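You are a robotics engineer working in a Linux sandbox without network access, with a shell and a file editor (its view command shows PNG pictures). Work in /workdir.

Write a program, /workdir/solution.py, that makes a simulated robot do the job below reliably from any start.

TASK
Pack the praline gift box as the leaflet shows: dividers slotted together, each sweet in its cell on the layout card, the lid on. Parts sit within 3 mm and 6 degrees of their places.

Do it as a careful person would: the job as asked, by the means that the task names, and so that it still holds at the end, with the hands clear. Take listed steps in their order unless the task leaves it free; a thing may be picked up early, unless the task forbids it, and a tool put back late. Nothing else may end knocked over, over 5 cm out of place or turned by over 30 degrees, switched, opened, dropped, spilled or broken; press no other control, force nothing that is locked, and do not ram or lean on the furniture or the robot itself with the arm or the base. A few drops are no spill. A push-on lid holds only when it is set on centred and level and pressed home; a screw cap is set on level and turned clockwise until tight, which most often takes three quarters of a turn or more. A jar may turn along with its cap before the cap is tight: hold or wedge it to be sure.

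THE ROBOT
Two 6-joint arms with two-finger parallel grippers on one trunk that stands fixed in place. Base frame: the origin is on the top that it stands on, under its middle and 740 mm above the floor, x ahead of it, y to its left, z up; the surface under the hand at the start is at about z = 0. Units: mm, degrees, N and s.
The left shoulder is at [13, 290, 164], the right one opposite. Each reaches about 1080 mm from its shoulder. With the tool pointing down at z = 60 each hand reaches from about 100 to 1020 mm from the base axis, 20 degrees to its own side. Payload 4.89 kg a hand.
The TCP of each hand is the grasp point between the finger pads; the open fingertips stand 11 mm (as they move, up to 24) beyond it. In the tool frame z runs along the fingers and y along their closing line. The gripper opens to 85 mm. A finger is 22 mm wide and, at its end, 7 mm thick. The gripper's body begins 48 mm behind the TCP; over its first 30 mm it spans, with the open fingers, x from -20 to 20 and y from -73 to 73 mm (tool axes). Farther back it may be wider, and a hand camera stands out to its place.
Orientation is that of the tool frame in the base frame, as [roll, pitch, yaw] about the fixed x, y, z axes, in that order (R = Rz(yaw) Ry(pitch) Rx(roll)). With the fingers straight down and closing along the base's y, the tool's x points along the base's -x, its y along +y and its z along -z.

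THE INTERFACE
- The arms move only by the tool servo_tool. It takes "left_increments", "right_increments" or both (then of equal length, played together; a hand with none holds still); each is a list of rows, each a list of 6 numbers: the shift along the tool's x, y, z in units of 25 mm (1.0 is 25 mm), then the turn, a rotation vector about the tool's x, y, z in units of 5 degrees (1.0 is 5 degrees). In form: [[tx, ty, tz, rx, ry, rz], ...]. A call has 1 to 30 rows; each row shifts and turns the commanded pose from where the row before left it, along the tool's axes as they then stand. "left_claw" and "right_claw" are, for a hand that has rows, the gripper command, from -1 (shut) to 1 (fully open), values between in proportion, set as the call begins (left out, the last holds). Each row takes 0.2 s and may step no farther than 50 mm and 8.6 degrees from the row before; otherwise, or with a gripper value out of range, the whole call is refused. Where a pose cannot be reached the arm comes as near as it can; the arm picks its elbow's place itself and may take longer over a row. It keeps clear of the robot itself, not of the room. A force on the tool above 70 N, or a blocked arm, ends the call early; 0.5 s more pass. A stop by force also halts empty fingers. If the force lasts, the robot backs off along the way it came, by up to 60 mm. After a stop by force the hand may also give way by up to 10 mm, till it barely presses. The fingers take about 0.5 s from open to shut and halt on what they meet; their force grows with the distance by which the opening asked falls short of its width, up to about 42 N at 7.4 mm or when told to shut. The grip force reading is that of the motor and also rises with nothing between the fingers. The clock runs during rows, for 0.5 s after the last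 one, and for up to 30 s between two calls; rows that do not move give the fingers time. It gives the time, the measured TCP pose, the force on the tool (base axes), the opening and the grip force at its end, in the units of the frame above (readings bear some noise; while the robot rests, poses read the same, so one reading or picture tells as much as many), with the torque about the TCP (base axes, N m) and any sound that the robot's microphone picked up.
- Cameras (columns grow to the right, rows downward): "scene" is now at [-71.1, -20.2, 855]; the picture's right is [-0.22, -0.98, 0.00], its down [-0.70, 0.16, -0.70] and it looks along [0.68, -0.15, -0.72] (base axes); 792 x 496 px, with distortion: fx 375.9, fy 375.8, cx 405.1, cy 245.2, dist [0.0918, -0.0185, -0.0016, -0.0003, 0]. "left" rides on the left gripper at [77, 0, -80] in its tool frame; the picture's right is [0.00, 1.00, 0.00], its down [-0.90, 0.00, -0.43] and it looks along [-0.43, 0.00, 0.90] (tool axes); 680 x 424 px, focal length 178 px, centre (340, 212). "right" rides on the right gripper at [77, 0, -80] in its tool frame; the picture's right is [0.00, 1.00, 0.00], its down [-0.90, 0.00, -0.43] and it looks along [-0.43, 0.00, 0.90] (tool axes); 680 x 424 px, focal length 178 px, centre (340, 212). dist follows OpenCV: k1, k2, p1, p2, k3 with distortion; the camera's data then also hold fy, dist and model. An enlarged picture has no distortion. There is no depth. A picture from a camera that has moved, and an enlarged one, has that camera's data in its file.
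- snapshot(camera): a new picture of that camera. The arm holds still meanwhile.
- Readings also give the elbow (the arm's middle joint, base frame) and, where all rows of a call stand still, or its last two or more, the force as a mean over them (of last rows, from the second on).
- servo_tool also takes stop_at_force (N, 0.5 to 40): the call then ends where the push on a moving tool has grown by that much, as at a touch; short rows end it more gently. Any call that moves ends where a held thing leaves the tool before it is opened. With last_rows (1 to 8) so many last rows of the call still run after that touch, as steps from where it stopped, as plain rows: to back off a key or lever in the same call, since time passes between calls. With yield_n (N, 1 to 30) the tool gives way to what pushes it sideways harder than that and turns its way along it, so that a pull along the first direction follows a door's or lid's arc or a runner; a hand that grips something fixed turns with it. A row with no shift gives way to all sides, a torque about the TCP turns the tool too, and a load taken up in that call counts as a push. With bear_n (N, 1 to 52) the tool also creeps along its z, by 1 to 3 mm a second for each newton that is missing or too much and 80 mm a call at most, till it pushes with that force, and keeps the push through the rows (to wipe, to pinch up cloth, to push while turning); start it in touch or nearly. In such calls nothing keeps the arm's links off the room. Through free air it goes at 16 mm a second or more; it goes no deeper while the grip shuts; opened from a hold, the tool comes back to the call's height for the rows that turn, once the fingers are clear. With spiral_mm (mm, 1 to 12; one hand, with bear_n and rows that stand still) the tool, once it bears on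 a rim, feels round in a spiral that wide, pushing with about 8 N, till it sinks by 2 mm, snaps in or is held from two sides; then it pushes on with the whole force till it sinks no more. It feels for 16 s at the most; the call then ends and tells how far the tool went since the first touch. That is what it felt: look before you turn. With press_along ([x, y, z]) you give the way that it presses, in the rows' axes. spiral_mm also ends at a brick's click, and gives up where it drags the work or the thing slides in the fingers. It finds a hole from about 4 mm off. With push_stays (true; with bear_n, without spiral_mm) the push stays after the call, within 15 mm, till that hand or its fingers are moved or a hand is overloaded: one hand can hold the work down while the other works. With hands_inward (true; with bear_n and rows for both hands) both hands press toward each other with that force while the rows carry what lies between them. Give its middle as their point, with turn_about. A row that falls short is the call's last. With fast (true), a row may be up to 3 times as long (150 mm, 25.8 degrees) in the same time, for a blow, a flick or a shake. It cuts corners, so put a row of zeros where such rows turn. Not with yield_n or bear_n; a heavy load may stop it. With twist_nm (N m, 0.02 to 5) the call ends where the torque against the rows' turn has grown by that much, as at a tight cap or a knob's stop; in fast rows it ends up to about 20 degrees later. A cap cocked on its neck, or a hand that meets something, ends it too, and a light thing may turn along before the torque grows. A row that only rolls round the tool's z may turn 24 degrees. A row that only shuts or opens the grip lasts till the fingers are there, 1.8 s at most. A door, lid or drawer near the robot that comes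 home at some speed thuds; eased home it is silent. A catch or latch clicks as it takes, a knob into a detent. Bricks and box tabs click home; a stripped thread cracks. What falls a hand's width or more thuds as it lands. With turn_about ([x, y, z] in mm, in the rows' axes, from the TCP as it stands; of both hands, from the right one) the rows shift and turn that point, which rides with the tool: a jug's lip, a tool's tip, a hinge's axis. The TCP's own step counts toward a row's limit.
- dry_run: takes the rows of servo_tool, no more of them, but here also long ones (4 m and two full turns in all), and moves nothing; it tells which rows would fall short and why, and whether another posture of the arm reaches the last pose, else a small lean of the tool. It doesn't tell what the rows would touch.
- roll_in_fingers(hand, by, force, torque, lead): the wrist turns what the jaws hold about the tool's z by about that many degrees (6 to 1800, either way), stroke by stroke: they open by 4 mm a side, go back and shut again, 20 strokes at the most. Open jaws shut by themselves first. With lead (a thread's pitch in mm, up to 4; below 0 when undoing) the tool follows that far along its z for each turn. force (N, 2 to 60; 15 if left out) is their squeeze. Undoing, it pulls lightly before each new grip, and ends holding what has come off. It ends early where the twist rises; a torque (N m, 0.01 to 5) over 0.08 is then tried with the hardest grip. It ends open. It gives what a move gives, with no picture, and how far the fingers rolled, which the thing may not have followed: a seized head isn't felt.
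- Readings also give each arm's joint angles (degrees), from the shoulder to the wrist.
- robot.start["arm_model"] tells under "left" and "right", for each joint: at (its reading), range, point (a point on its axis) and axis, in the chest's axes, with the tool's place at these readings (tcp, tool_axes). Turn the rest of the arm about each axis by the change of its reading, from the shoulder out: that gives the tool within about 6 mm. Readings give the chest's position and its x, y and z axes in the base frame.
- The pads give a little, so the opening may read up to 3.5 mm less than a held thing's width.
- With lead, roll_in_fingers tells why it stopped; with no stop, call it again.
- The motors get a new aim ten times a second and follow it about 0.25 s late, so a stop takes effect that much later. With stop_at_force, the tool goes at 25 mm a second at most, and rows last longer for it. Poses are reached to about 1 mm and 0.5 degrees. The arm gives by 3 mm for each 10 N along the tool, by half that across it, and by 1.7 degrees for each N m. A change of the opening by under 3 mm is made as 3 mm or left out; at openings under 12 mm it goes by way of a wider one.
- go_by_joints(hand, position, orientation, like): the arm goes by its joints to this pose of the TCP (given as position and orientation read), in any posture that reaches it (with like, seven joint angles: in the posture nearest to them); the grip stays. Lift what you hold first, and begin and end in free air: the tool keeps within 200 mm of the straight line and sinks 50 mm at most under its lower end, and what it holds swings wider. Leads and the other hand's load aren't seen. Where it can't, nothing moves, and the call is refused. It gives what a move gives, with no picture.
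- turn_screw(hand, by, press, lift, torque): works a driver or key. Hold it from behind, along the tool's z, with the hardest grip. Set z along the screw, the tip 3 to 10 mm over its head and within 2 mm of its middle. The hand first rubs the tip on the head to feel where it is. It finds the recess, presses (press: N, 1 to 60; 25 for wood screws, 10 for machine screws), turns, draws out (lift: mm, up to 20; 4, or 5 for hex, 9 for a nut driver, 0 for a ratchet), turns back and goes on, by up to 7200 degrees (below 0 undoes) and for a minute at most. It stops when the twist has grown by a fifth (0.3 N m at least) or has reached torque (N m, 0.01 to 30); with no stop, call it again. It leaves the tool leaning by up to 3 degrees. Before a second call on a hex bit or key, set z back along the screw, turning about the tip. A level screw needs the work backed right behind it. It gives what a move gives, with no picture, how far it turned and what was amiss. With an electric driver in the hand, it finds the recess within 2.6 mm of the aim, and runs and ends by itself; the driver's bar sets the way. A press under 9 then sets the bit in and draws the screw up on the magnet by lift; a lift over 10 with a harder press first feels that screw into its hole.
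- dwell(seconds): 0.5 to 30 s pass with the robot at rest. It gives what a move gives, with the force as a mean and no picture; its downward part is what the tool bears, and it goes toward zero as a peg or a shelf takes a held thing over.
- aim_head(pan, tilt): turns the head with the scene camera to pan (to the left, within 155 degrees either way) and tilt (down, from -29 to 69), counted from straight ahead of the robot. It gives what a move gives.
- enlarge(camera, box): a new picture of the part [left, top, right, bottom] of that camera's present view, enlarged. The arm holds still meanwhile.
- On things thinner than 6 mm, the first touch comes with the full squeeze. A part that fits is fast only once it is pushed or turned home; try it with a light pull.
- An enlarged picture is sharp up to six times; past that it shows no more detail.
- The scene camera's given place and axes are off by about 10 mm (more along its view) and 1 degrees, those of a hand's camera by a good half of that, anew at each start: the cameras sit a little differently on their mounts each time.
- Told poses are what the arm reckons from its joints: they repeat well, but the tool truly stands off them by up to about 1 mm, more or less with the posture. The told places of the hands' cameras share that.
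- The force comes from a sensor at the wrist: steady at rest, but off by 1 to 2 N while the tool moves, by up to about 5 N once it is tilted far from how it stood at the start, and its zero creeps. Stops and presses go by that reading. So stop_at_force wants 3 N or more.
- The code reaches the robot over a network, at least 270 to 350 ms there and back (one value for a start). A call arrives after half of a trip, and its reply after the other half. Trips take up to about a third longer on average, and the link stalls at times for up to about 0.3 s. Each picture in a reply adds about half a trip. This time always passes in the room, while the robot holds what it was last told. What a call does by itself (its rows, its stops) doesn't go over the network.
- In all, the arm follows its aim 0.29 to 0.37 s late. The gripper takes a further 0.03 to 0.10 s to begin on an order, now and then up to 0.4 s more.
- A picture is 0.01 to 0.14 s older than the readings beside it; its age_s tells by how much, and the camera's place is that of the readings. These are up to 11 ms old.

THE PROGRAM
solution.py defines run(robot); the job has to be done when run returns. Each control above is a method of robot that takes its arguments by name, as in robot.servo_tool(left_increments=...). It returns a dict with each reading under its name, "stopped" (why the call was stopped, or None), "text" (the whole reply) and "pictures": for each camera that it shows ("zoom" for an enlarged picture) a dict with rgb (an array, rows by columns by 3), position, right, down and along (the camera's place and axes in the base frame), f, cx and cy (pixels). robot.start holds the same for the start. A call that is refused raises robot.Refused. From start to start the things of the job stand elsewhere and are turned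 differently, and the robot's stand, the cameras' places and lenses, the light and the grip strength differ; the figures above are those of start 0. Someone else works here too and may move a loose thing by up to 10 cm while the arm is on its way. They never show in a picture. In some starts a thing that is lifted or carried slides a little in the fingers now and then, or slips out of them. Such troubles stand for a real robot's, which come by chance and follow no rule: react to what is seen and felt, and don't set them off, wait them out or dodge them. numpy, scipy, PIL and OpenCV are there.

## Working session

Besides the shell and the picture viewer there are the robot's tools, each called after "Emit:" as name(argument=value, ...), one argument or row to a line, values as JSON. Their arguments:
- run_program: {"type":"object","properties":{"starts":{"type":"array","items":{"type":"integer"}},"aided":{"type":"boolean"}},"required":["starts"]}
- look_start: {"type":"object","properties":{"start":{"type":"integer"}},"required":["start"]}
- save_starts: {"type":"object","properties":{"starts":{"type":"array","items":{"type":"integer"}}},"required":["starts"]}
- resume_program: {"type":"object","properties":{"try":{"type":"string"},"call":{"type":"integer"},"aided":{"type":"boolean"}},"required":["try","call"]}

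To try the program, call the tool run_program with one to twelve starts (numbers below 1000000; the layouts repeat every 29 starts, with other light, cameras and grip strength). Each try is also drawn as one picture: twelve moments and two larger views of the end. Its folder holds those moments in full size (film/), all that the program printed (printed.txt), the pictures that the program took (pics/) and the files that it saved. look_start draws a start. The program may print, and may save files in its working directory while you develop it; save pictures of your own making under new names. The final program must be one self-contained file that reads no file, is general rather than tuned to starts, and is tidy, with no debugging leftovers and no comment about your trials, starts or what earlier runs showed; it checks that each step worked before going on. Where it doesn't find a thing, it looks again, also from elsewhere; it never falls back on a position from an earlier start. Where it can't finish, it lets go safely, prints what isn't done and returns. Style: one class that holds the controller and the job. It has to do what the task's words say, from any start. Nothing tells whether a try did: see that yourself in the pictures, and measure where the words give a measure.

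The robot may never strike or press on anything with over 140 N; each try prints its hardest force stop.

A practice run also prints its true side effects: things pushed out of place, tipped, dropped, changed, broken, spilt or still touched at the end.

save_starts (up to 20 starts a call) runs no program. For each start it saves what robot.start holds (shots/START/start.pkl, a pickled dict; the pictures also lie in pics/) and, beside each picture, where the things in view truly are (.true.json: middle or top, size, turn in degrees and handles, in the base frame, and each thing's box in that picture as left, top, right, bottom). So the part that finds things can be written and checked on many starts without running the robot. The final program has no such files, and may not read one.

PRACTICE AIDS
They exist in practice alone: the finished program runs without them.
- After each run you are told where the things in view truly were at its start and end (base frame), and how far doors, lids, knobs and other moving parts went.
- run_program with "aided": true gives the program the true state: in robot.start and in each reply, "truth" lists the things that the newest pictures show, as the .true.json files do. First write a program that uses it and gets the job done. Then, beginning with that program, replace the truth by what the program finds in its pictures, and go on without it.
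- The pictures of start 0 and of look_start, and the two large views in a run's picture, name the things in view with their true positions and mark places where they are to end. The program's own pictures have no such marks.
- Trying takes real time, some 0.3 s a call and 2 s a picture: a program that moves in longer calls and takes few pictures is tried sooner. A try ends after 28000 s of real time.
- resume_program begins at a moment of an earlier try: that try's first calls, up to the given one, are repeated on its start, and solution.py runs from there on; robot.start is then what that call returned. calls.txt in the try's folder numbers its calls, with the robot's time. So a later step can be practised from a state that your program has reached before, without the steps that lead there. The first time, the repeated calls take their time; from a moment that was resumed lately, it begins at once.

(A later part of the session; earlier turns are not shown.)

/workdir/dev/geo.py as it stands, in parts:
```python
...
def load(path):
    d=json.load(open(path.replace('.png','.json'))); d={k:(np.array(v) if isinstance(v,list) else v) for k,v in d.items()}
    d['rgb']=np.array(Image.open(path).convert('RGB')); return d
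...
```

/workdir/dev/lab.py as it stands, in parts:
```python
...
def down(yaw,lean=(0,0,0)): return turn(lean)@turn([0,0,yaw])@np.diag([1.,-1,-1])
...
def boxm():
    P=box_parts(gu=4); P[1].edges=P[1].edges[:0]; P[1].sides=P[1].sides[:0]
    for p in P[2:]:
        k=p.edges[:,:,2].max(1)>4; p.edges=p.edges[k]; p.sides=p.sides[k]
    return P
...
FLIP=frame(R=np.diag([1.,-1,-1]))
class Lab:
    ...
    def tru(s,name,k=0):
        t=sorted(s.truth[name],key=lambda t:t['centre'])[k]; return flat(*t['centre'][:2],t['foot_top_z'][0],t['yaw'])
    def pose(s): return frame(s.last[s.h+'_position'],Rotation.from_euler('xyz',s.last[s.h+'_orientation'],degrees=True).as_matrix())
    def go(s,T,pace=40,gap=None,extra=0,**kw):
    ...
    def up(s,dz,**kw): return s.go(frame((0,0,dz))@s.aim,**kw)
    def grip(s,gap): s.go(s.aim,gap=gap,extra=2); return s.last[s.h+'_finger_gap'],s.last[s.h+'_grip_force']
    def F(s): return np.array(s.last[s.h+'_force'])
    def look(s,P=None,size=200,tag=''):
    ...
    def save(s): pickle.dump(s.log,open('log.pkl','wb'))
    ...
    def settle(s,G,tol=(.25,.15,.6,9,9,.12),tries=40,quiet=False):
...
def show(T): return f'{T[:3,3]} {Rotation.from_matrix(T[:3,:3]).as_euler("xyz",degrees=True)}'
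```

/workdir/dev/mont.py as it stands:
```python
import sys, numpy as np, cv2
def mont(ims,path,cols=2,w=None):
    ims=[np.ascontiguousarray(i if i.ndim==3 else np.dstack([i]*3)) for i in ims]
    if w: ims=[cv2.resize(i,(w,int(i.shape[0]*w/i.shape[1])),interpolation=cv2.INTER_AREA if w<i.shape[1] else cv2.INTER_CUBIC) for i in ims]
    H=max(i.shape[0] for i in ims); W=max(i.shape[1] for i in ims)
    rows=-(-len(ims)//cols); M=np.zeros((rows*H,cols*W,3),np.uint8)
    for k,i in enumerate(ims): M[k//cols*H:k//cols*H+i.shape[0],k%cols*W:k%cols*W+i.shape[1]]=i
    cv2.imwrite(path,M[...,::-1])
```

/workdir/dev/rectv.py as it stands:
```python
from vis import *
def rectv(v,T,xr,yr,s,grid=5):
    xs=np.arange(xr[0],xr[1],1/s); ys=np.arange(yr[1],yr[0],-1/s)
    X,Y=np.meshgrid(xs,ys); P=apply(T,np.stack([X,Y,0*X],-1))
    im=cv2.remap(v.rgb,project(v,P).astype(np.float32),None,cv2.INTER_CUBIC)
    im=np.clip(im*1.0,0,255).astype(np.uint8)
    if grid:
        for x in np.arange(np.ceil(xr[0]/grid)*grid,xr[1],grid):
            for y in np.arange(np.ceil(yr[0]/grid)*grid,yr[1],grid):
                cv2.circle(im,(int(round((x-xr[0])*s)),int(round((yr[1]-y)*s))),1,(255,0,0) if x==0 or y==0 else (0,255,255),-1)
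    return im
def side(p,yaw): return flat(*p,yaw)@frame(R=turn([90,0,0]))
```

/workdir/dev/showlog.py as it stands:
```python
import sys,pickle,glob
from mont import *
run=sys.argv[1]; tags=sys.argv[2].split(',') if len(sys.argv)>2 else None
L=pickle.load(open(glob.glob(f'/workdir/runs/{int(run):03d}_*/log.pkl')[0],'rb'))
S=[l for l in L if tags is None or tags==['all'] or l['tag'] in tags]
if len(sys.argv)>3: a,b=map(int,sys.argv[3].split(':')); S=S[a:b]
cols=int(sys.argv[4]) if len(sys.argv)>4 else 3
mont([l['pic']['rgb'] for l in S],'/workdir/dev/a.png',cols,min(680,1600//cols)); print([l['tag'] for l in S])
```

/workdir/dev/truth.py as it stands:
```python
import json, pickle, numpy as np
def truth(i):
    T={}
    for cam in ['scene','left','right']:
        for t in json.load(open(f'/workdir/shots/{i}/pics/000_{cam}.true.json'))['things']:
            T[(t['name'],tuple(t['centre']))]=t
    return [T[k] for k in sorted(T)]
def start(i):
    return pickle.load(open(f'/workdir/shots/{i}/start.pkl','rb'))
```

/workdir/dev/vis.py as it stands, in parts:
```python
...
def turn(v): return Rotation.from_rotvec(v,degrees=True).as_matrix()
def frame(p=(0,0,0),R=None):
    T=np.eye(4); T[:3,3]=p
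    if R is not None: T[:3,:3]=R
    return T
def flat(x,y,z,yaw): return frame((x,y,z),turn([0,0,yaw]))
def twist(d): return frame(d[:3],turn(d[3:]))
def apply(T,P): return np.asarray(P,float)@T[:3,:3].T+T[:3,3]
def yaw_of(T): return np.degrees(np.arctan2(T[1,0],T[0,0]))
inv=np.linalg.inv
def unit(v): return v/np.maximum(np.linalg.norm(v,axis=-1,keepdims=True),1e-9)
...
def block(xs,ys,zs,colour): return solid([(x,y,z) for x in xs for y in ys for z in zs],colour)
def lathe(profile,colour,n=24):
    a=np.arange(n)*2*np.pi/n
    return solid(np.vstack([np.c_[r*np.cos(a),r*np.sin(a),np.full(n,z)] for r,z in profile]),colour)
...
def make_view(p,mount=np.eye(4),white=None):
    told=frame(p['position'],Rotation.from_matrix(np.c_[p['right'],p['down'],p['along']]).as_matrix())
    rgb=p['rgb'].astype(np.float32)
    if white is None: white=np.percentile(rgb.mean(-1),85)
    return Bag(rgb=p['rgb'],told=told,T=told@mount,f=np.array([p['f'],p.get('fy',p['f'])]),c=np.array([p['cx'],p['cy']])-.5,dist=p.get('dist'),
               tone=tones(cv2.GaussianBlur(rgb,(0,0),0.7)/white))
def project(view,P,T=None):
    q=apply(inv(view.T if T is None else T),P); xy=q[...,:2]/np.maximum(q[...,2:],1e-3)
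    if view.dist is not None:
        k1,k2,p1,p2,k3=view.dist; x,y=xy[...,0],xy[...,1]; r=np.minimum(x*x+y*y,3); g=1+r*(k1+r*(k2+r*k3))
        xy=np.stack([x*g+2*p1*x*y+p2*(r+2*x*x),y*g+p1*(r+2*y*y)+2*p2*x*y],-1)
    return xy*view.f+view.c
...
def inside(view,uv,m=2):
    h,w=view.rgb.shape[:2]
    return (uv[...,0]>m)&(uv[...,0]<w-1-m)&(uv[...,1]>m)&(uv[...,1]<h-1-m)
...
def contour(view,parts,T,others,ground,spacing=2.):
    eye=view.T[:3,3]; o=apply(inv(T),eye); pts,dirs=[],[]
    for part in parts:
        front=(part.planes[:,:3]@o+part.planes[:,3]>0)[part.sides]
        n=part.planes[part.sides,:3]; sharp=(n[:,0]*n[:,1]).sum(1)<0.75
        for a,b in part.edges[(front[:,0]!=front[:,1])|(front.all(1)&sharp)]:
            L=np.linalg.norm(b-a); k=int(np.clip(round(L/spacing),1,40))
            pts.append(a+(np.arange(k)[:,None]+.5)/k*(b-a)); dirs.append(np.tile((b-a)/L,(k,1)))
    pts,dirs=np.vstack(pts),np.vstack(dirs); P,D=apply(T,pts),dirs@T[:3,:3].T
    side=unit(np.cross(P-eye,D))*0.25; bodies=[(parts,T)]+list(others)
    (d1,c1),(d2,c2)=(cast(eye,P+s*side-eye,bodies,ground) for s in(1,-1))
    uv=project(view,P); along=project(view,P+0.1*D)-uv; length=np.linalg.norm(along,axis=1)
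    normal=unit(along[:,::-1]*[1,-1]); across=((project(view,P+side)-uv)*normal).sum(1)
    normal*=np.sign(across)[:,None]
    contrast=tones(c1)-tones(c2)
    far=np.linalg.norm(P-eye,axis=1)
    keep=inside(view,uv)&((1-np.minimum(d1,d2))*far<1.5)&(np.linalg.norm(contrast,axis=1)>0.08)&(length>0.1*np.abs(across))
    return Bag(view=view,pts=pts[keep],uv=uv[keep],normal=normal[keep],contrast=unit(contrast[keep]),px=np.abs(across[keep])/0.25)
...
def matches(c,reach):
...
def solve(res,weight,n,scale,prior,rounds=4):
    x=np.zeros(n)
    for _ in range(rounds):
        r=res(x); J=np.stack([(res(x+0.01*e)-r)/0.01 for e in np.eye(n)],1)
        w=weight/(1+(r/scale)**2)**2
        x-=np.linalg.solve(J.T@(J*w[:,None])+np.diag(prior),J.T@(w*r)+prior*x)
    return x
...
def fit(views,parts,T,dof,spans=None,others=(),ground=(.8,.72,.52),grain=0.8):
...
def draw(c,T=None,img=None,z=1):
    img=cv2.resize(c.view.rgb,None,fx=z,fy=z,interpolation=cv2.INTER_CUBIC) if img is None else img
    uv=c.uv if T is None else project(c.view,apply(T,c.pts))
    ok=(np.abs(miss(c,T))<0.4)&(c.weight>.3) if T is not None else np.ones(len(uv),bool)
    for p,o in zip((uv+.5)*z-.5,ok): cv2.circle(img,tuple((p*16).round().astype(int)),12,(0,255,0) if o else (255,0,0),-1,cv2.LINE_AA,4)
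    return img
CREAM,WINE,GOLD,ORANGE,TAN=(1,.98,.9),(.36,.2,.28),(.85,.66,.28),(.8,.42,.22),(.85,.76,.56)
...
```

Emit:
run_program(
  starts=[1],
  aided=true,
)

```text
start 1: the program ran to its end; ended at 163 s after 98 calls; force stops 0; side effects: none; picture: runs/014_start1/film.png
truly, at the start (base frame, mm): gift box middle [761.0, -202.0, 11.0], turned 85.0 degrees; long divider middle [728.0, -415.0, 15.0], turned 90.0 degrees; short divider middle [816.0, -415.0, 15.0], turned 90.0 degrees; long divider middle [684.0, -415.0, 15.0], turned 90.0 degrees; short divider middle [772.0, -415.0, 15.0], turned 90.0 degrees; dark praline middle [686.0, 36.0, 16.0], turned 90.0 degrees; white praline middle [748.0, -18.0, 15.0], turned 90.0 degrees; raspberry praline middle [682.0, 98.0, 16.0], turned 89.0 degrees; pistachio praline middle [733.0, 92.0, 15.0], turned 105.0 degrees; foiled praline middle [681.0, -33.0, 16.0], turned 72.0 degrees; blueberry praline middle [735.0, 37.0, 15.0], turned 93.0 degrees; marzipan bar middle [796.0, 15.0, 15.0], turned 98.0 degrees; ribboned lid middle [790.0, -634.0, 26.0], turned 85.0 degrees; layout card middle [482.0, -425.0, 89.0], turned 70.0 degrees; praline leaflet middle [530.0, -67.0, 133.0], turned 91.0 degrees
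truly, at the end (base frame, mm): gift box middle [761.0, -202.0, 11.0], turned 84.0 degrees; long divider middle [785.0, -204.0, 16.0], turned 84.0 degrees; short divider middle [750.0, -179.0, 16.0], turned 174.0 degrees; long divider middle [743.0, -200.0, 16.0], turned 84.0 degrees; short divider middle [745.0, -221.0, 16.0], turned 174.0 degrees; dark praline middle [686.0, 36.0, 16.0], turned 90.0 degrees; white praline middle [748.0, -18.0, 15.0], turned 90.0 degrees; raspberry praline middle [682.0, 98.0, 16.0], turned 89.0 degrees; pistachio praline middle [733.0, 92.0, 15.0], turned 105.0 degrees; foiled praline middle [681.0, -33.0, 16.0], turned 72.0 degrees; blueberry praline middle [735.0, 37.0, 15.0], turned 93.0 degrees; marzipan bar middle [796.0, 15.0, 15.0], turned 98.0 degrees; ribboned lid middle [790.0, -634.0, 26.0], turned 85.0 degrees; praline leaflet middle [530.0, -67.0, 133.0], turned 91.0 degrees; layout card middle [482.0, -425.0, 89.0], turned 70.0 degrees
 ]
divider [ 683.85 -414.63    4.13] [  0.     0.   -90.06] 0.6323529411764706 0.316232687931699
 H (1.9, 27.7) [-0.52  0.61 33.87] [179.9   -0.1    0.06]
 gap 1.9 28.0
 box [ 760.94 -201.43    1.13] [ 0.    0.   84.42] 0.969811320754717 0.12034598463932347
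  settle 13 [-0.18  0.29  0.2   0.1  -0.1  -0.08]
 in True [-0.37  0.06  0.  ] [0.1  0.1  0.08] [-0.5 -0.1  1. ]
 press [-0.42  0.56 -0.1 ] [0.1  0.1  0.08] [-2.7  0.1  9.3]
 open (13.9, 0.1)
OFF [-0.7 -0.2 -4.4] clock: 69.8
left_position: [473.0, 40.6, 302.1]
left_orientation: [-180.0, 0.0, -180.0]
left_force: [-0.3, 0.0, 0.0]
left_torque: [0.0, -0.04, 0.0]
le
divider [ 727.54 -414.72    4.13] [  0.     0.   -89.93] 0.7518248175182481 0.3015042305006562
 H (1.9, 28.1) [-0.76 -0.04 34.67] [-180.     -0.3    -0.17]
 gap 1.9 27.9
 box [ 760.49 -201.5     1.13] [ 0.    0.   84.42] 0.9689922480620154 0.13861594989406528
  settle 0 [-0.   -0.09 -0.2   0.1   0.3   0.12]
 in False [ 0.35  0.47 -0.1 ] [ 0.1  -0.3  -0.12] [-1.1 -0.7  4.4]
 press [ 0.35  0.59 -0.1 ] [ 0.3  -0.3  -0.12] [-0.5 -0.7  9.9]
 open (13.9, 0.1)
OFF [-0.2 -0.2 -4.9] clock: 96.3
left_position: [473.0, 40.4, 302.1]
left_orientation: [-180.0, 0.0, -180.0]
left_force: [-0.3, -0.1, 0.4]
left_torque: [0.02, -0.05, 0.0]

divider [ 771.83 -415.03    4.13] [ 0.    0.   90.01] 0.90625 0.21387061677366
 H (1.9, 27.7) [-16.55   0.03  34.23] [-180.     -0.2   179.79]
 gap 1.9 27.7
 box [ 760.35 -201.33    1.13] [ 0.    0.   84.36] 0.8057553956834532 0.16657825236907775
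  settle 2 [ 0.18 -0.04 -0.04 -0.1   0.   -0.04]
 in True [-0.24  0.22  0.17] [ 0.1  -0.1   0.04] [-0.2  0.2  0.9]
 press [-0.38  0.2   0.  ] [ 0.1  -0.2   0.04] [-2.5  0.   9. ]
 open (13.9, 0.1)
OFF [-1.1   0.   -4.53] clock: 131.3
left_position: [473.0, 40.6, 302.1]
left_orientation: [-180.0, 0.0, -180.0]
left_force: [-0.2, 0.3, 0.3]
left_torque: [-0.03, -0.05, 0.0]
divider [ 815.98 -414.98    4.13] [ 0.    0.   89.94] 0.8229166666666666 0.26112720742662554
 H (1.9, 27.9) [-16.56   0.21  34.3 ] [-179.9    -0.1   179.96]
 gap 1.9 27.5
 box [ 760.12 -201.32    1.13] [ 0.    0.   84.26] 0.7978339350180506 0.1735961408756709
  settle 3 [ 0.44 -0.07  0.13  0.1   0.2   0.06]
 in True [-0.78 -0.41 -0.06] [-0.1   0.1  -0.16] [-0.4 -0.1  1.1]
 press [-0.9  -0.53 -0.23] [-0.1   0.   -0.16] [-2.7 -0.8 10.2]
 open (13.9, 0.2)
OFF [-0.7 -0.3 -4.8] clock: 161.9
left_position: [473.0, 40.7, 302.1]
left_orientation: [-180.0, 0.0, -180.0]
left_force: [-0.3, 0.4, 0.4]
left_torque: [-0.04, -0.06, 0.01
```

```bash
cd /workdir/dev
cat > t6.py <<'EOF'
from t2 import *
from truth import *
T,M=pickle.load(open('cal7.pkl','rb'))
V=[make_view(l['pic'],M) for l in L if l['tag']=='sweets']
TR={t['name'].split()[0]:t for t in truth(1)}
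COL=dict(dark=(.2,.13,.1),foiled=(.7,.5,.1),raspberry=(.85,.35,.5),pistachio=(.45,.65,.28),blueberry=(.25,.33,.7))
ims=[]
for n,col in COL.items():
    t=TR[n]; Ts=flat(t['centre'][0]-.3,t['centre'][1]+.3,2.2,t['yaw'])
    zs=np.array([0,2,8,12,15,18,20.5,22.5,24.]); r=np.array([13.5,13.5,13.5,13.2,12.3,10.8,8.8,6.3,3])
    if n in('pistachio','blueberry'): zs=np.array([0,2,10,17,20,23.]); r=np.array([13.5,13.5,13.5,13.5,13,11.5])
    N=8 if n=='blueberry' else 24
    Vs=[v for v in V if inside(v,project(v,Ts[:3,3]+[0,0,12]),40)]
    for it in range(8):
        P=[lathe(list(zip(r,zs)),col,N)]
        cs=[matches(contour(v,P,Ts,(),TAN,1.),1.5 if it<3 else .7) for v in Vs]
        def res(x):
            out=[]
            for c in cs:
                rad=unit(c.pts*[1,1,0]); p=c.pts+rad*np.interp(c.pts[:,2],zs,x[2:])[:,None]+[x[0],x[1],0]
                out.append(((project(c.view,apply(Ts,p))-c.found)*c.normal).sum(1)/c.px)
            return np.concatenate(out)
        w=np.concatenate([c.weight for c in cs]); x=solve(res,w,2+len(zs),.6,np.full(2+len(zs),3.))
        r=r+x[2:]; Ts=Ts@frame((x[0],x[1],0))
    print(n,len(Vs),Ts[:3,3],dict(zip(zs.tolist(),r.round(1).tolist())))
    for c in sorted(cs,key=lambda c:-np.median(c.px))[:4]:
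        im=draw(c,Ts); uv=project(c.view,Ts[:3,3]+[0,0,12]); w=int(np.median(c.px)*24)
        ims.append(cv2.resize(cv2.getRectSubPix(im,(2*w,2*w),tuple(uv)),(300,300),interpolation=cv2.INTER_CUBIC))
mont(ims,'a.png',4)
EOF
python3 t6.py
```

```text
dark 5 [685.13  36.02   2.2 ] {0.0: 12.6, 2.0: 12.9, 8.0: 13.4, 12.0: 13.4, 15.0: 12.5, 18.0: 12.7, 20.5: 8.8, 22.5: 6.3, 24.0: 3.0}
foiled 6 [680.76 -32.93   2.2 ] {0.0: 12.5, 2.0: 13.3, 8.0: 13.6, 12.0: 13.3, 15.0: 13.2, 18.0: 12.5, 20.5: 9.0, 22.5: 6.5, 24.0: 3.0}
raspberry 3 [681.78  98.23   2.2 ] {0.0: 13.3, 2.0: 13.5, 8.0: 13.5, 12.0: 13.7, 15.0: 12.6, 18.0: 10.9, 20.5: 10.9, 22.5: 6.3, 24.0: 3.0}
pistachio 4 [732.41  93.04   2.2 ] {0.0: 12.4, 2.0: 14.1, 10.0: 13.5, 17.0: 13.2, 20.0: 13.9, 23.0: 12.6}
blueberry 6 [734.73  36.97   2.2 ] {0.0: 11.2, 2.0: 13.7, 10.0: 13.6, 17.0: 12.9, 20.0: 13.9, 23.0: 12.3}
```

View /workdir/dev/a.png

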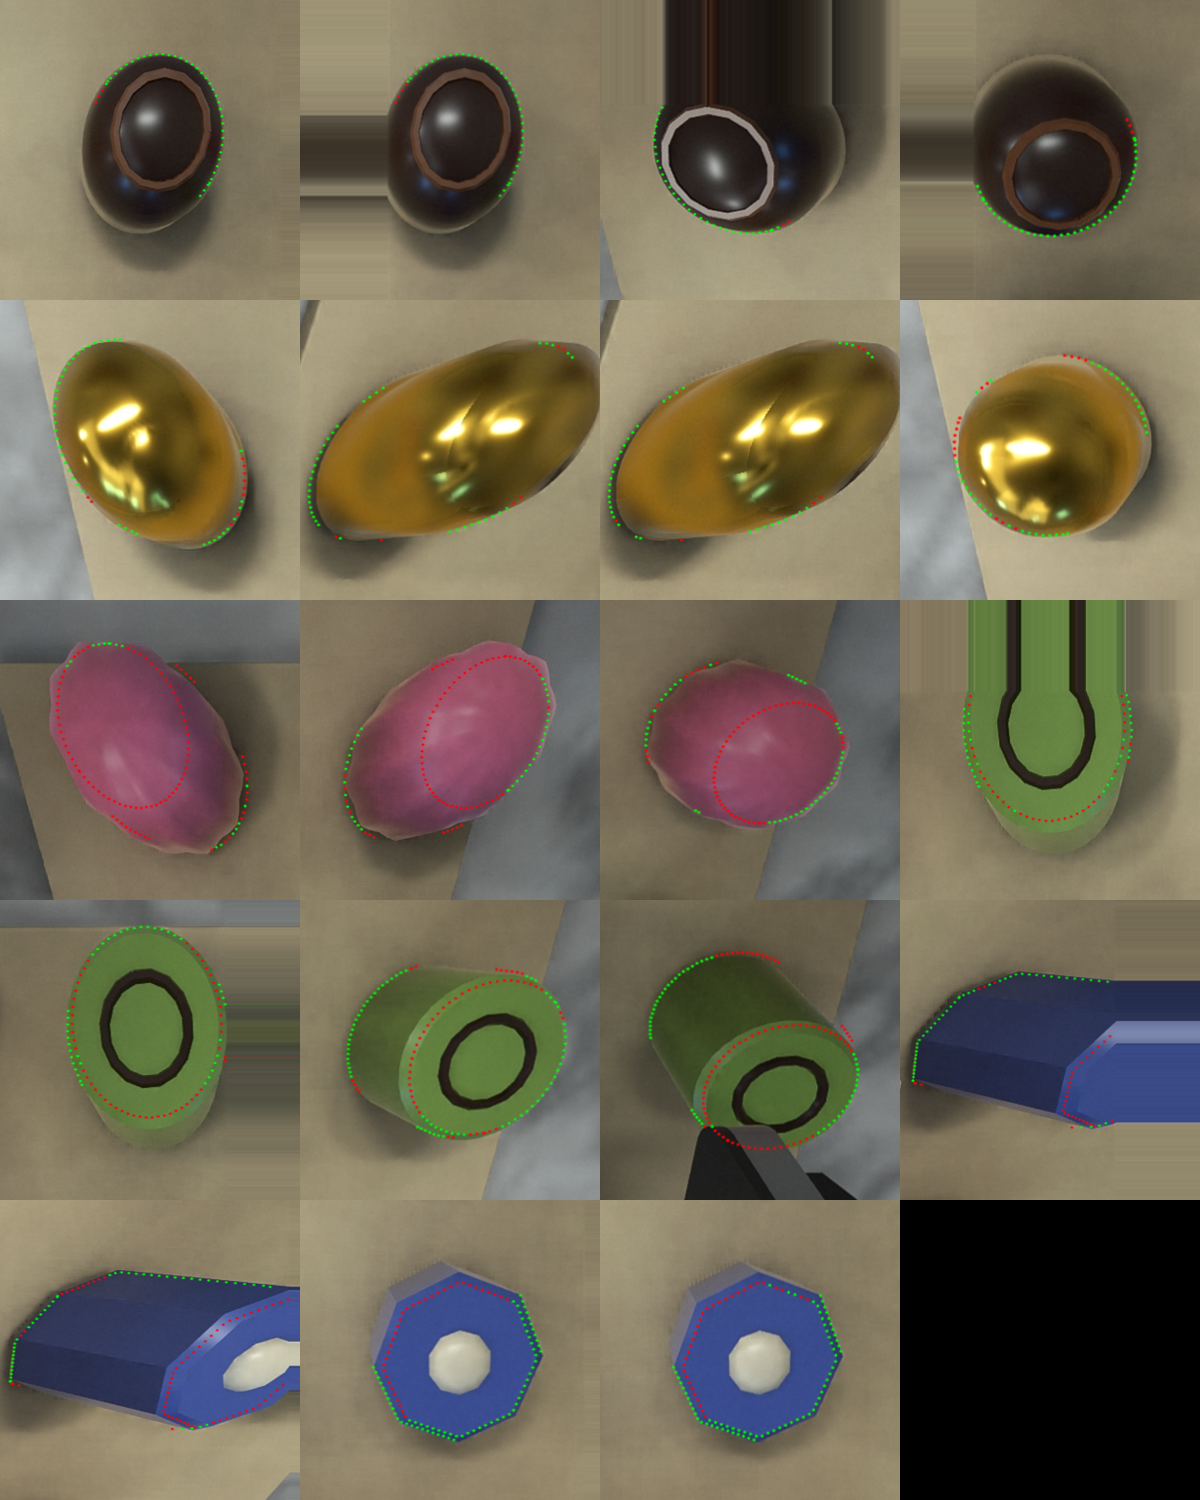

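```bash
cd /workdir/dev && head -3 ../runs/014_start1/printed.txt; cat > e9.py <<'EOF'
def run(robot):
    s=Lab(robot,'right'); s.mount=twist(np.array([-2.9,-5.36,6.83,0.56,0.5,0.84]))
    try: job(s)
    finally: s.save()
def job(s):
    B=flat(760.12,-201.32,1.13,84.26)
    S={'dark':(685.5,36,90,-42,39,27,14),'white':(747.7,-17.8,90,0,39,23,15),'raspberry':(681.8,98.2,89,42,39,27,13),'pistachio':(732.5,92.5,105,-42,-3,27,16),'foiled':(680.8,-33,72,0,-3,27,15),'blueberry':(734.7,37,93,42,-3,25,16),'marzipan':(795.7,15.2,98,0,-44,20,16)}
    s.go(frame([750,-200,100],down(180)))
    for n,(x,y,yaw,u,v,w,tip) in S.items():
        T=flat(x,y,2.2,yaw); a={'blueberry':67.5,'marzipan':0}.get(n,90)
        hold=flat(0,0,tip+23.8,a)@FLIP; G=flat(u,v,4,0)
        s.go(frame((0,0,55))@T@hold,gap=w+12); s.look(apply(T,[0,0,12]),90,'pre')
        s.go(frame((0,0,15))@T@hold); s.go(T@hold,pace=5)
        g=s.grip(w-3); H=inv(s.pose())@T
        s.up(20,pace=5); s.up(30); s.look(apply(s.pose()@H,[0,0,12]),70,'held')
        s.go(frame((0,0,50))@B@G@hold); s.go(frame((0,0,30))@B@G@hold)
        v=s.look(apply(B,[0,0,10]),230,'hover')
        k=s.settle(frame((0,0,21-tip))@B@G@hold,tol=(.6,.6,.5,9,9,9),quiet=True)
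        g2=s.last['right_finger_gap'],s.last['right_grip_force']; F=s.F()
        s.grip(w+5); s.up(40,pace=10); s.look(apply(B@G,[0,0,10]),120,'after')
        t=s.tru(n+(' bar' if n=='marzipan' else ' praline'))
        print(n,g,g2,F,'->',show(inv(s.tru('gift box')@G)@t))
    s.go(frame((0,0,90))@B@flat(0,0,0,90)@frame((-70,0,0))@FLIP,gap=85); s.look(apply(B,[0,0,20]),230,'all')
    R=down(180,(0,25,0))
    for y in (-10,60):
        s.go(frame([680,y,170],R)); s.look([560,y+20,130],120,'leaf'); s.look([560,y+50,130],120,'leaf')
EOF
cd .. && cat dev/vis.py dev/lab.py dev/e9.py > solution.py
```

```text
box [ 760.53 -201.66    1.13] [ 0.04  0.08 84.44] mount [-2.97 -5.45  7.01] [0.55 0.5  0.9 ]
divider [ 683.85 -414.63    4.13] [  0.     0.   -90.06] 0.6323529411764706 0.316232687931699
 H (1.9, 27.7) [-0.52  0.61 33.87] [179.9   -0.1    0.06]
```

Emit:
resume_program(
  try="014_start1",
  call=98,
  aided=true,
)

```text
start 1: the program ran to its end; ended at 348 s after 130 calls; force stops 0; side effects: none; picture: runs/015_start1/film.png
truly, at the start (base frame, mm): gift box middle [761.0, -202.0, 11.0], turned 85.0 degrees; long divider middle [728.0, -415.0, 15.0], turned 90.0 degrees; short divider middle [816.0, -415.0, 15.0], turned 90.0 degrees; long divider middle [684.0, -415.0, 15.0], turned 90.0 degrees; short divider middle [772.0, -415.0, 15.0], turned 90.0 degrees; dark praline middle [686.0, 36.0, 16.0], turned 90.0 degrees; white praline middle [748.0, -18.0, 15.0], turned 90.0 degrees; raspberry praline middle [682.0, 98.0, 16.0], turned 89.0 degrees; pistachio praline middle [733.0, 92.0, 15.0], turned 105.0 degrees; foiled praline middle [681.0, -33.0, 16.0], turned 72.0 degrees; blueberry praline middle [735.0, 37.0,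 15.0], turned 93.0 degrees; marzipan bar middle [796.0, 15.0, 15.0], turned 98.0 degrees; ribboned lid middle [790.0, -634.0, 26.0], turned 85.0 degrees; layout card middle [482.0, -425.0, 89.0], turned 70.0 degrees; praline leaflet middle [530.0, -67.0, 133.0], turned 91.0 degrees
truly, at the end (base frame, mm): gift box middle [760.0, -201.0, 11.0], turned 84.0 degrees; long divider middle [783.0, -203.0, 16.0], turned 84.0 degrees; short divider middle [748.0, -179.0, 16.0], turned 174.0 degrees; long divider middle [741.0, -199.0, 16.0], turned 84.0 degrees; short divider middle [744.0, -220.0, 16.0], turned 174.0 degrees; dark praline middle [716.0, -239.0, 19.0], turned 84.0 degrees; white praline middle [720.0, -197.0, 18.0], turned 84.0 degrees; raspberry praline middle [725.0, -155.0, 19.0], turned 85.0 degrees; pistachio praline middle [759.0, -244.0, 18.0], turned 84.0 degrees; foiled praline middle [681.0, -34.0, 16.0], turned 73.0 degrees; blueberry praline middle [767.0, -160.0, 18.0], turned 86.0 degrees; marzipan bar middle [804.0, -206.0, 18.0], turned 84.0 degrees; ribboned lid middle [790.0, -634.0, 26.0], turned 85.0 degrees; praline leaflet middle [530.0, -67.0, 133.0], turned 91.0 degrees
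dark (25.6, 3.6) (25.6, 4.0) [-0.3 -0.1  0. ] -> [ 0.71 -0.1   0.  ] [ 0.  0. -0.]
white (21.6, 4.8) (21.6, 4.5) [-1.2 -0.5  0.3] -> [-0.1  0.2  0. ] [ 0.  0. -0.]
raspberry (25.6, 5.7) (25.6, 5.2) [-0.6 -0.5 -0.9] -> [0.09 0.62 0.  ] [0. 0. 1.]
pistachio (25.9, 5.2) (25.9, 5.5) [-0.6  0.5 -0.8] -> [ 0.23 -1.39  0.  ] [ 0.  0. -0.]
foiled (24.8, 0.6) (24.4, 0.0) [-0.4 -0.1 -0.6] -> [158.72 100.12  -3.  ] [  0.   0. -11.]
blueberry (24.4, 9.5) (24.4, 9.7) [-0.8 -0.2  0.2] -> [0.5  0.43 0.  ] [0. 0. 2.]
marzipan (19.2, 6.4) (19.2, 6.7) [-1.  -0.3 -0.2] -> [-0.37 -0.28  0.  ] [ 0.  0. -0.]
```

```bash
cd /workdir/dev && python3 showlog.py 15 pre,held,after,all,leaf 0:30 5
```

```text
['pre', 'held', 'after', 'pre', 'held', 'after', 'pre', 'held', 'after', 'pre', 'held', 'after', 'pre', 'held', 'after', 'pre', 'held', 'after', 'pre', 'held', 'after', 'all', 'leaf', 'leaf', 'leaf', 'leaf']
```

View /workdir/dev/a.png

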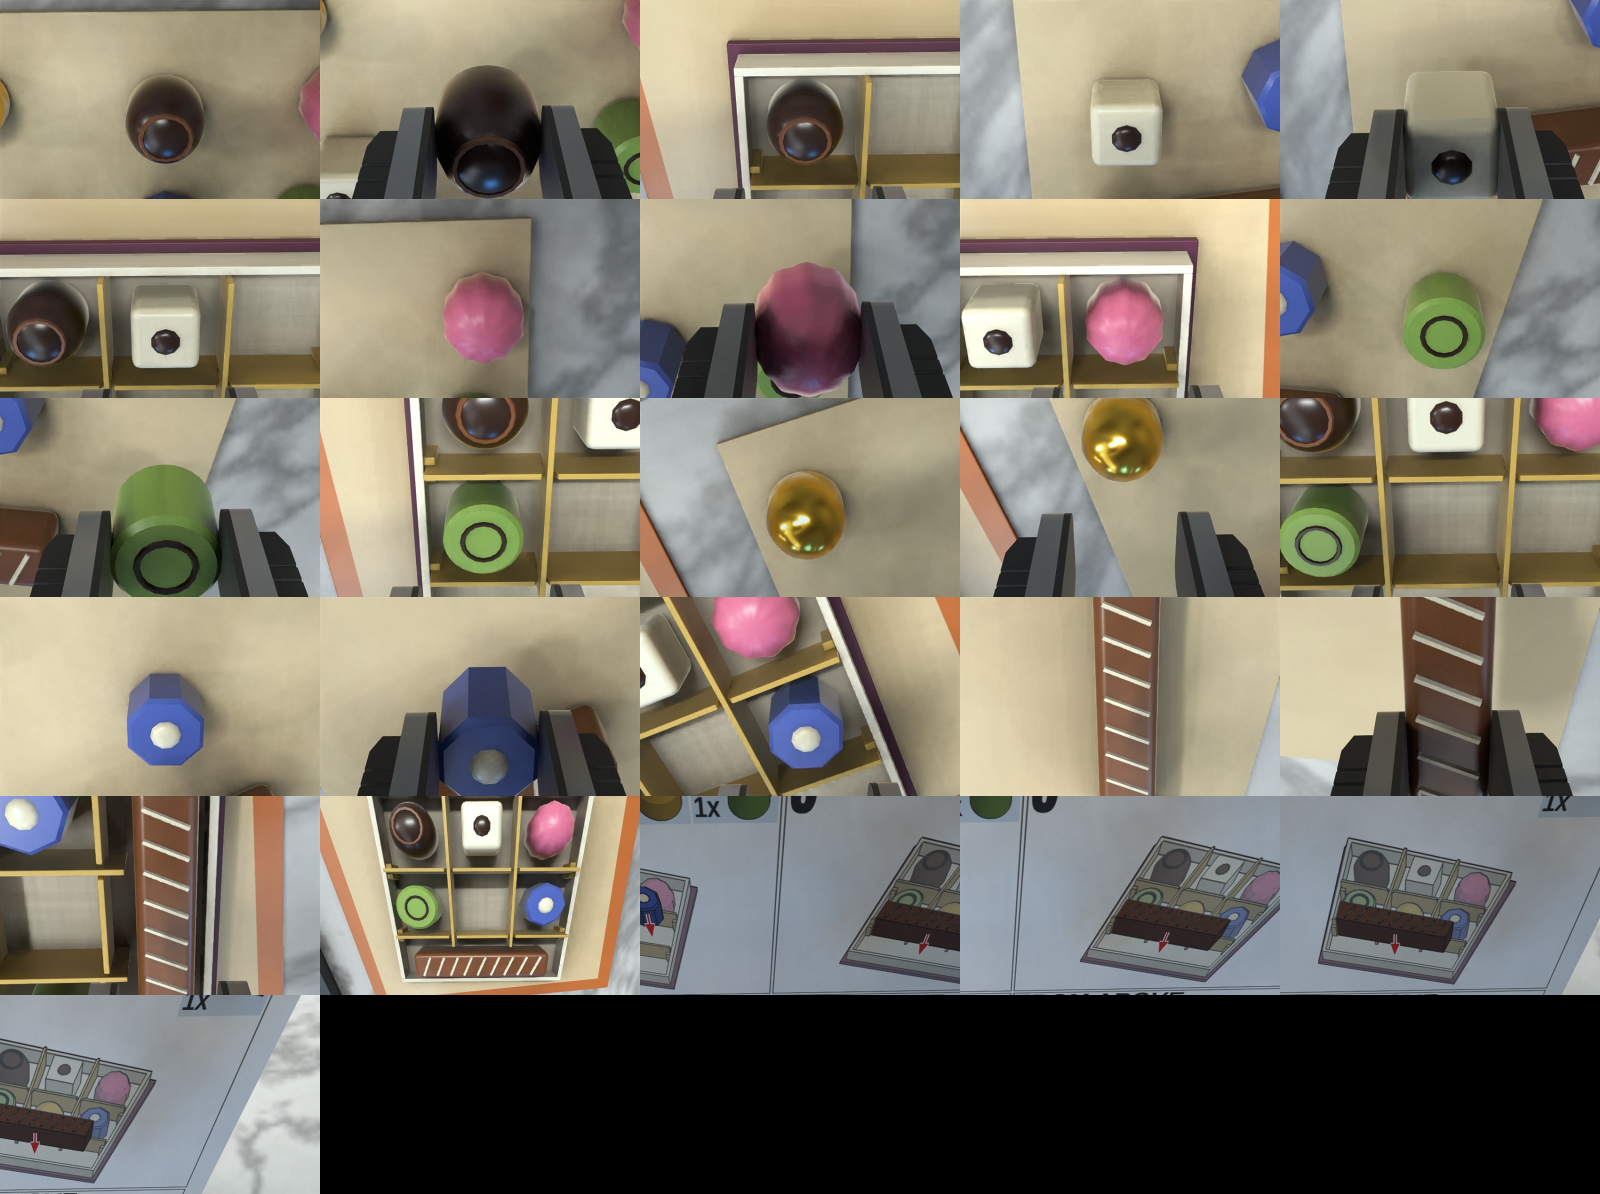

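View /workdir/runs/015_start1/film.png

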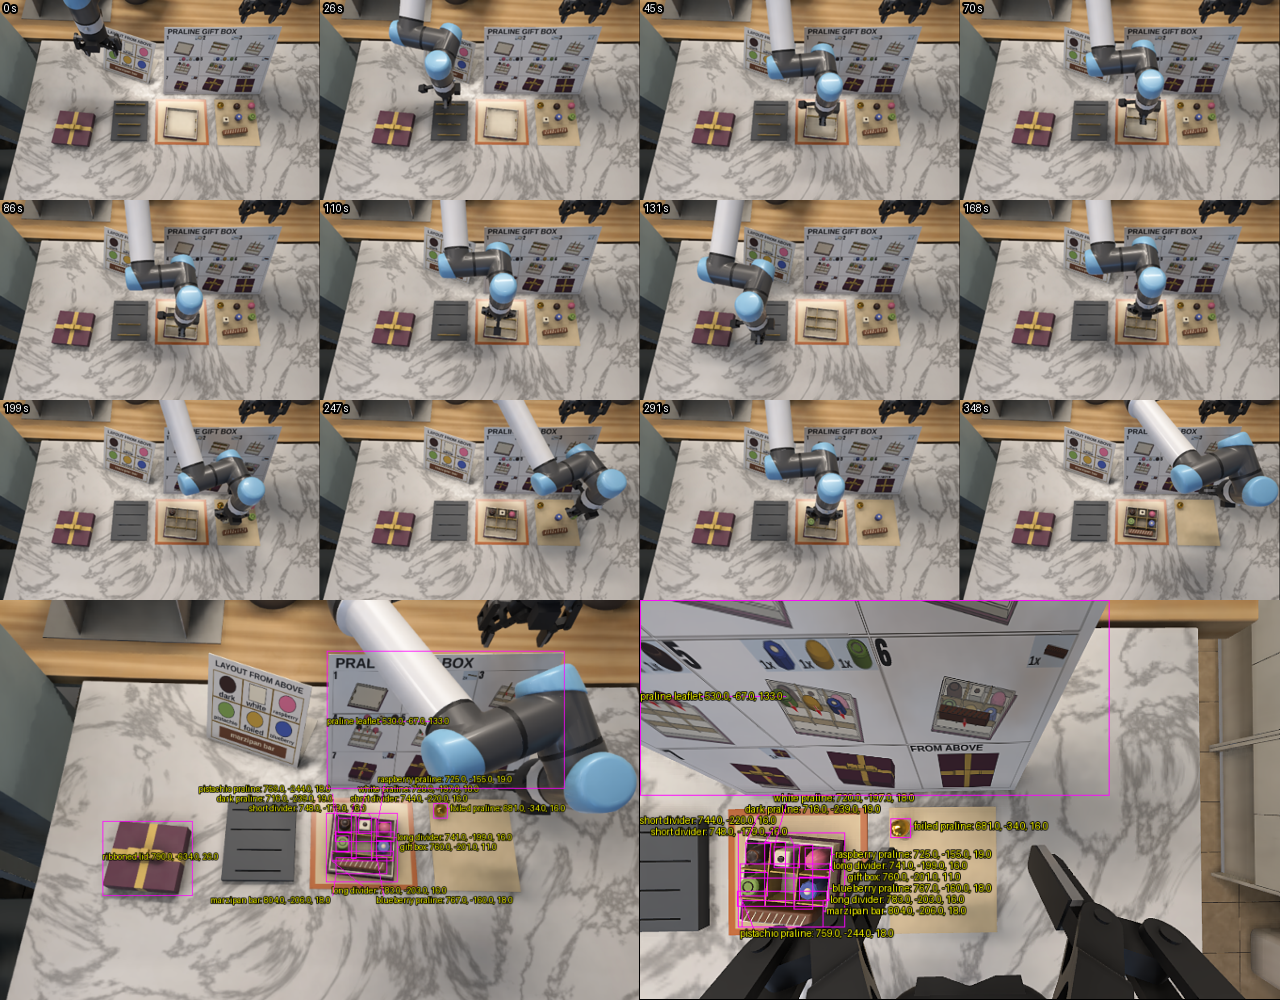

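```bash
cd /workdir/dev
sed -i 's/((1-np.minimum(d1,d2))\*far<1.5)/((1-np.maximum(d1,d2))*far<1.0)/' vis.py
cat > t7.py <<'EOF'
from t2 import *
from rectv import *
T,M=pickle.load(open('cal7.pkl','rb'))
V=[make_view(l['pic'],M) for l in L if l['tag']=='lid']
def lid(a=68.5,b=65.5,H=33,rw=8,rt=.5):
    return [block((-a+rt,a-rt),(-b+rt,b-rt),(0,H),WINE),block((-a,a),(-rw,rw),(0,H+rt),GOLD),block((-rw,rw),(-b,b),(0,H+rt),GOLD)]
T=flat(790,-634,-.8,85)
for H in (31,32,33,34,35):
  for a,b in ((68.5,65.5),(69,66)):
    f=fit(V[:4],lid(a,b,H),T,(0,1,5),(3,3,2),ground=(.8,.8,.8)); print(H,a,f.T[:3,3],yaw_of(f.T).round(2),f.support.round(2),f.rms.round(3))
T=fit(V[:4],lid(),T,(0,1,5),(3,3,2),ground=(.8,.8,.8)).T
ims=[rectv(V[1],T@frame((0,0,33)),(-75,75),(-20,20),8),rectv(V[1],T@frame((0,0,50)),(-75,75),(-20,20),8),rectv(V[3],T@frame((0,-9,0),turn([90,0,0])),(-75,75),(20,60),8),rectv(V[4],T@frame((0,65,0),turn([90,0,0])),(-75,75),(-2,38),8)]
mont(ims,'a.png',1)
EOF
python3 t7.py
cat > e10.py <<'EOF'
def lidm(a=68.5,b=65.5,H=33,rw=8,rt=.5):
    return [block((-a+rt,a-rt),(-b+rt,b-rt),(0,H),WINE),block((-a,a),(-rw,rw),(0,H+rt),GOLD),block((-rw,rw),(-b,b),(0,H+rt),GOLD)]
def run(robot):
    s=Lab(robot,'right'); s.mount=twist(np.array([-2.9,-5.36,6.83,0.56,0.5,0.84]))
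    try: job(s)
    finally: s.save()
def job(s):
    B=flat(759.3,-201,1.13,84.2)
    s.go(frame([750,-50,150],down(180)))
    S={'foiled':(680.8,-33.7,72,0,-3,27,11)}
    for n,(x,y,yaw,u,v,w,tip) in S.items():
        T=flat(x,y,2.2,yaw); a=90
        hold=flat(0,0,tip+23.8,a)@FLIP; G=flat(u,v,4,0)
        s.go(frame((0,0,55))@T@hold,gap=w+12)
        s.go(frame((0,0,15))@T@hold); s.go(T@hold,pace=5)
        g=[s.grip(k) for k in (24,21,18,0,24)]; H=inv(s.pose())@T
        s.up(20,pace=5); s.up(30); s.look(apply(s.pose()@H,[0,0,12]),70,'held')
        s.go(frame((0,0,50))@B@G@hold); s.go(frame((0,0,30))@B@G@hold)
        k=s.settle(frame((0,0,21-tip))@B@G@hold,tol=(.6,.6,.5,9,9,9),quiet=True)
        s.grip(w+5); s.up(40,pace=10); s.look(apply(B@G,[0,0,10]),120,'after')
        print(n,g,'->',show(inv(s.tru('gift box')@G)@s.tru('foiled praline')))
    s.go(frame((0,0,100))@B@flat(0,0,0,180)@frame((-40,0,0))@FLIP,gap=40)
    v=s.look(apply(B,[0,0,20]),230,'box'); f=fit([v],boxm(),B,(0,1,5),(3,3,2)); B=f.T; print('box',show(B),f.support)
    T=flat(790,-634,-.8,85); hold=flat(0,0,38+23.8,180)@FLIP
    s.go(frame((0,0,70))@T@hold)
    v=s.look(apply(T,[0,0,20]),230,'lid'); f=fit([v],lidm(),T,(0,1,5),(3,3,2),ground=(.8,.8,.8)); T=f.T; print('lid',show(T),f.support)
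    s.go(frame((0,0,20))@T@hold); s.go(T@hold,pace=5); print(s.grip(0),s.F()); H=inv(s.pose())@T
    s.up(60,pace=10); print('F',s.F(),s.last['right_finger_gap'])
    v=s.look(apply(s.pose()@H,[0,0,30]),260,'held'); f=fit([v],lidm(),s.pose()@H,range(6),ground=(.8,.8,.8)); print('held',show(inv(H)@inv(s.pose())@f.T),f.support)
    s.go(frame((0,0,60))@B@inv(H)); s.look(tag='over'); s.go(frame((0,0,35))@B@inv(H)); s.look(tag='over')
    s.settle(frame((0,0,30))@B@inv(H),tol=(.4,.4,.6,9,9,.3))
    st=s.go(frame((0,0,-1))@B@inv(H),pace=1,stop_at_force=6); print(bool(st),show(inv(B)@s.pose()@H),s.F())
    for f in (5,15,30):
        s.go(s.aim,extra=3,bear_n=f); print(' press',show(inv(B)@s.pose()@H),s.F(),s.last['text'][-200:].split('\n')[-1]); s.aim=s.pose()
    s.up(8); s.grip(35); s.up(60); s.look(apply(B,[0,0,30]),260,'done'); print(show(inv(s.tru('gift box'))@s.tru('ribboned lid')))
EOF
cd .. && cat dev/vis.py dev/lab.py dev/e10.py > solution.py
```

```text
31 68.5 [ 791.06 -635.09   -0.8 ] 85.45 0.27 0.362
31 69 [ 790.24 -634.38   -0.8 ] 85.44 0.33 0.338
32 68.5 [ 789.82 -634.56   -0.8 ] 85.28 0.34 0.407
32 69 [ 790.08 -634.39   -0.8 ] 85.46 0.6 0.33
33 68.5 [ 789.77 -634.08   -0.8 ] 85.42 0.62 0.308
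33 69 [ 789.85 -634.27   -0.8 ] 85.42 0.76 0.239
34 68.5 [ 789.73 -634.04   -0.8 ] 85.43 0.51 0.355
34 69 [ 789.8 -634.3   -0.8] 85.44 0.45 0.331
35 68.5 [ 789.68 -633.78   -0.8 ] 85.49 0.39 0.35
35 69 [ 789.94 -634.3    -0.8 ] 85.43 0.37 0.404
```

View /workdir/dev/a.png

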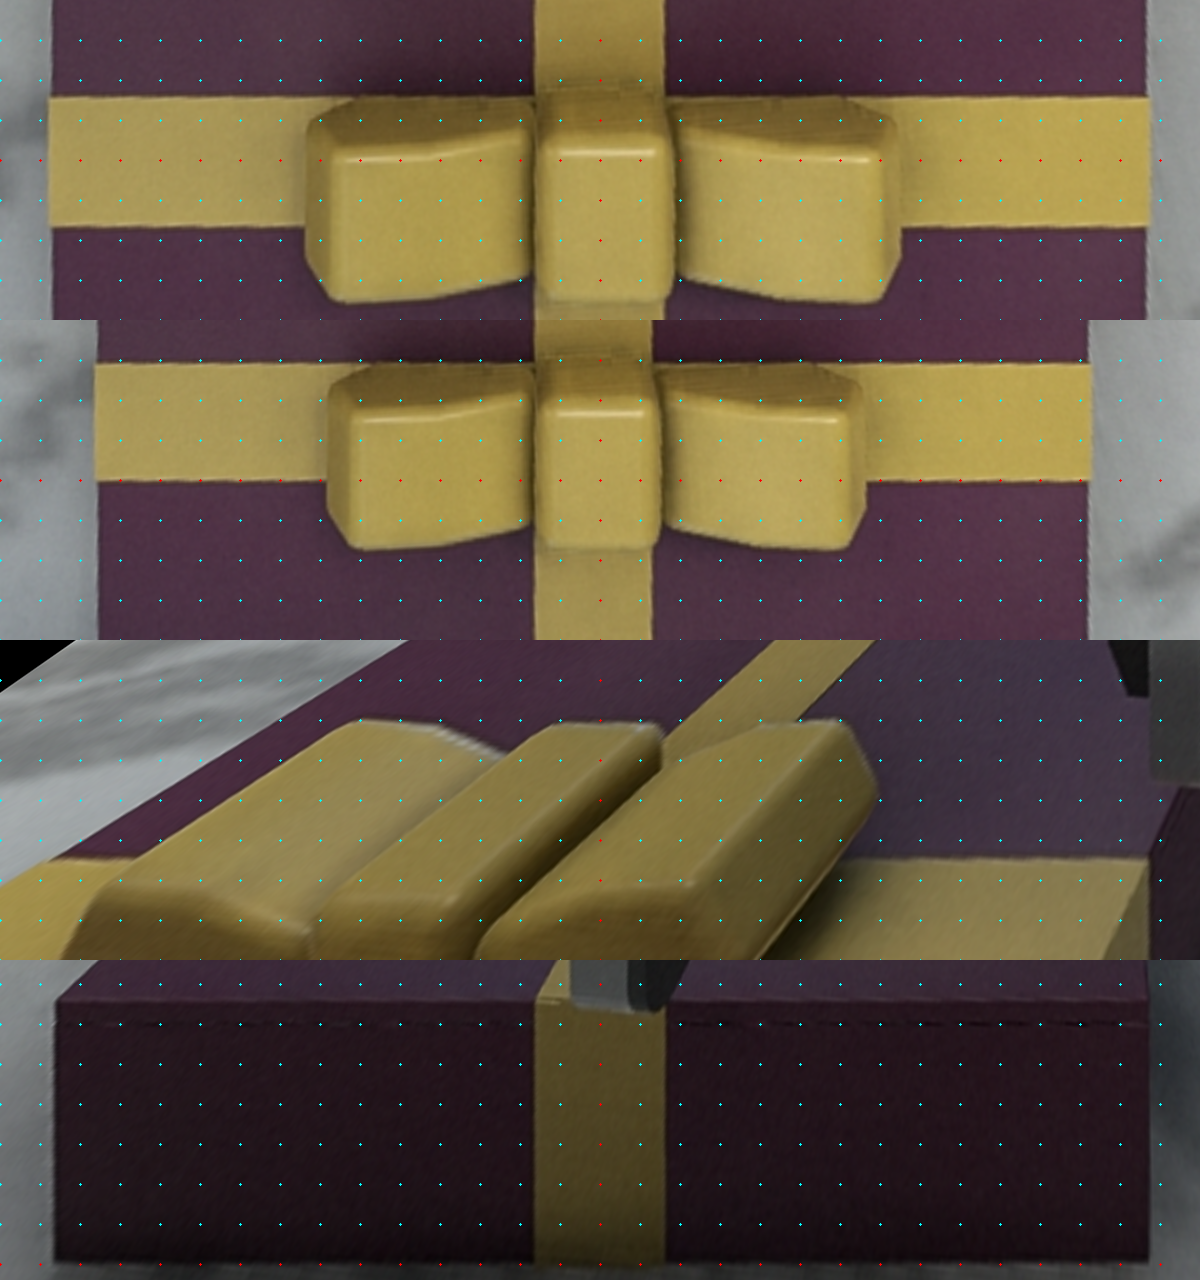

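```bash
cd /workdir && tail -2 runs/015_start1/calls.txt; head -3 runs/015_start1/calls.txt
```

```text
227 346.8 s enlarge
228 347.6 s enlarge
1 1.4 s servo_tool
2 4.6 s servo_tool
3 6.6 s servo_tool
```

```bash
cd /workdir && sed -i 's/rw=8,rt=.5/rw=8,rt=.15/' dev/e10.py && cat dev/vis.py dev/lab.py dev/e10.py > solution.py
```

```text
(no output)
```

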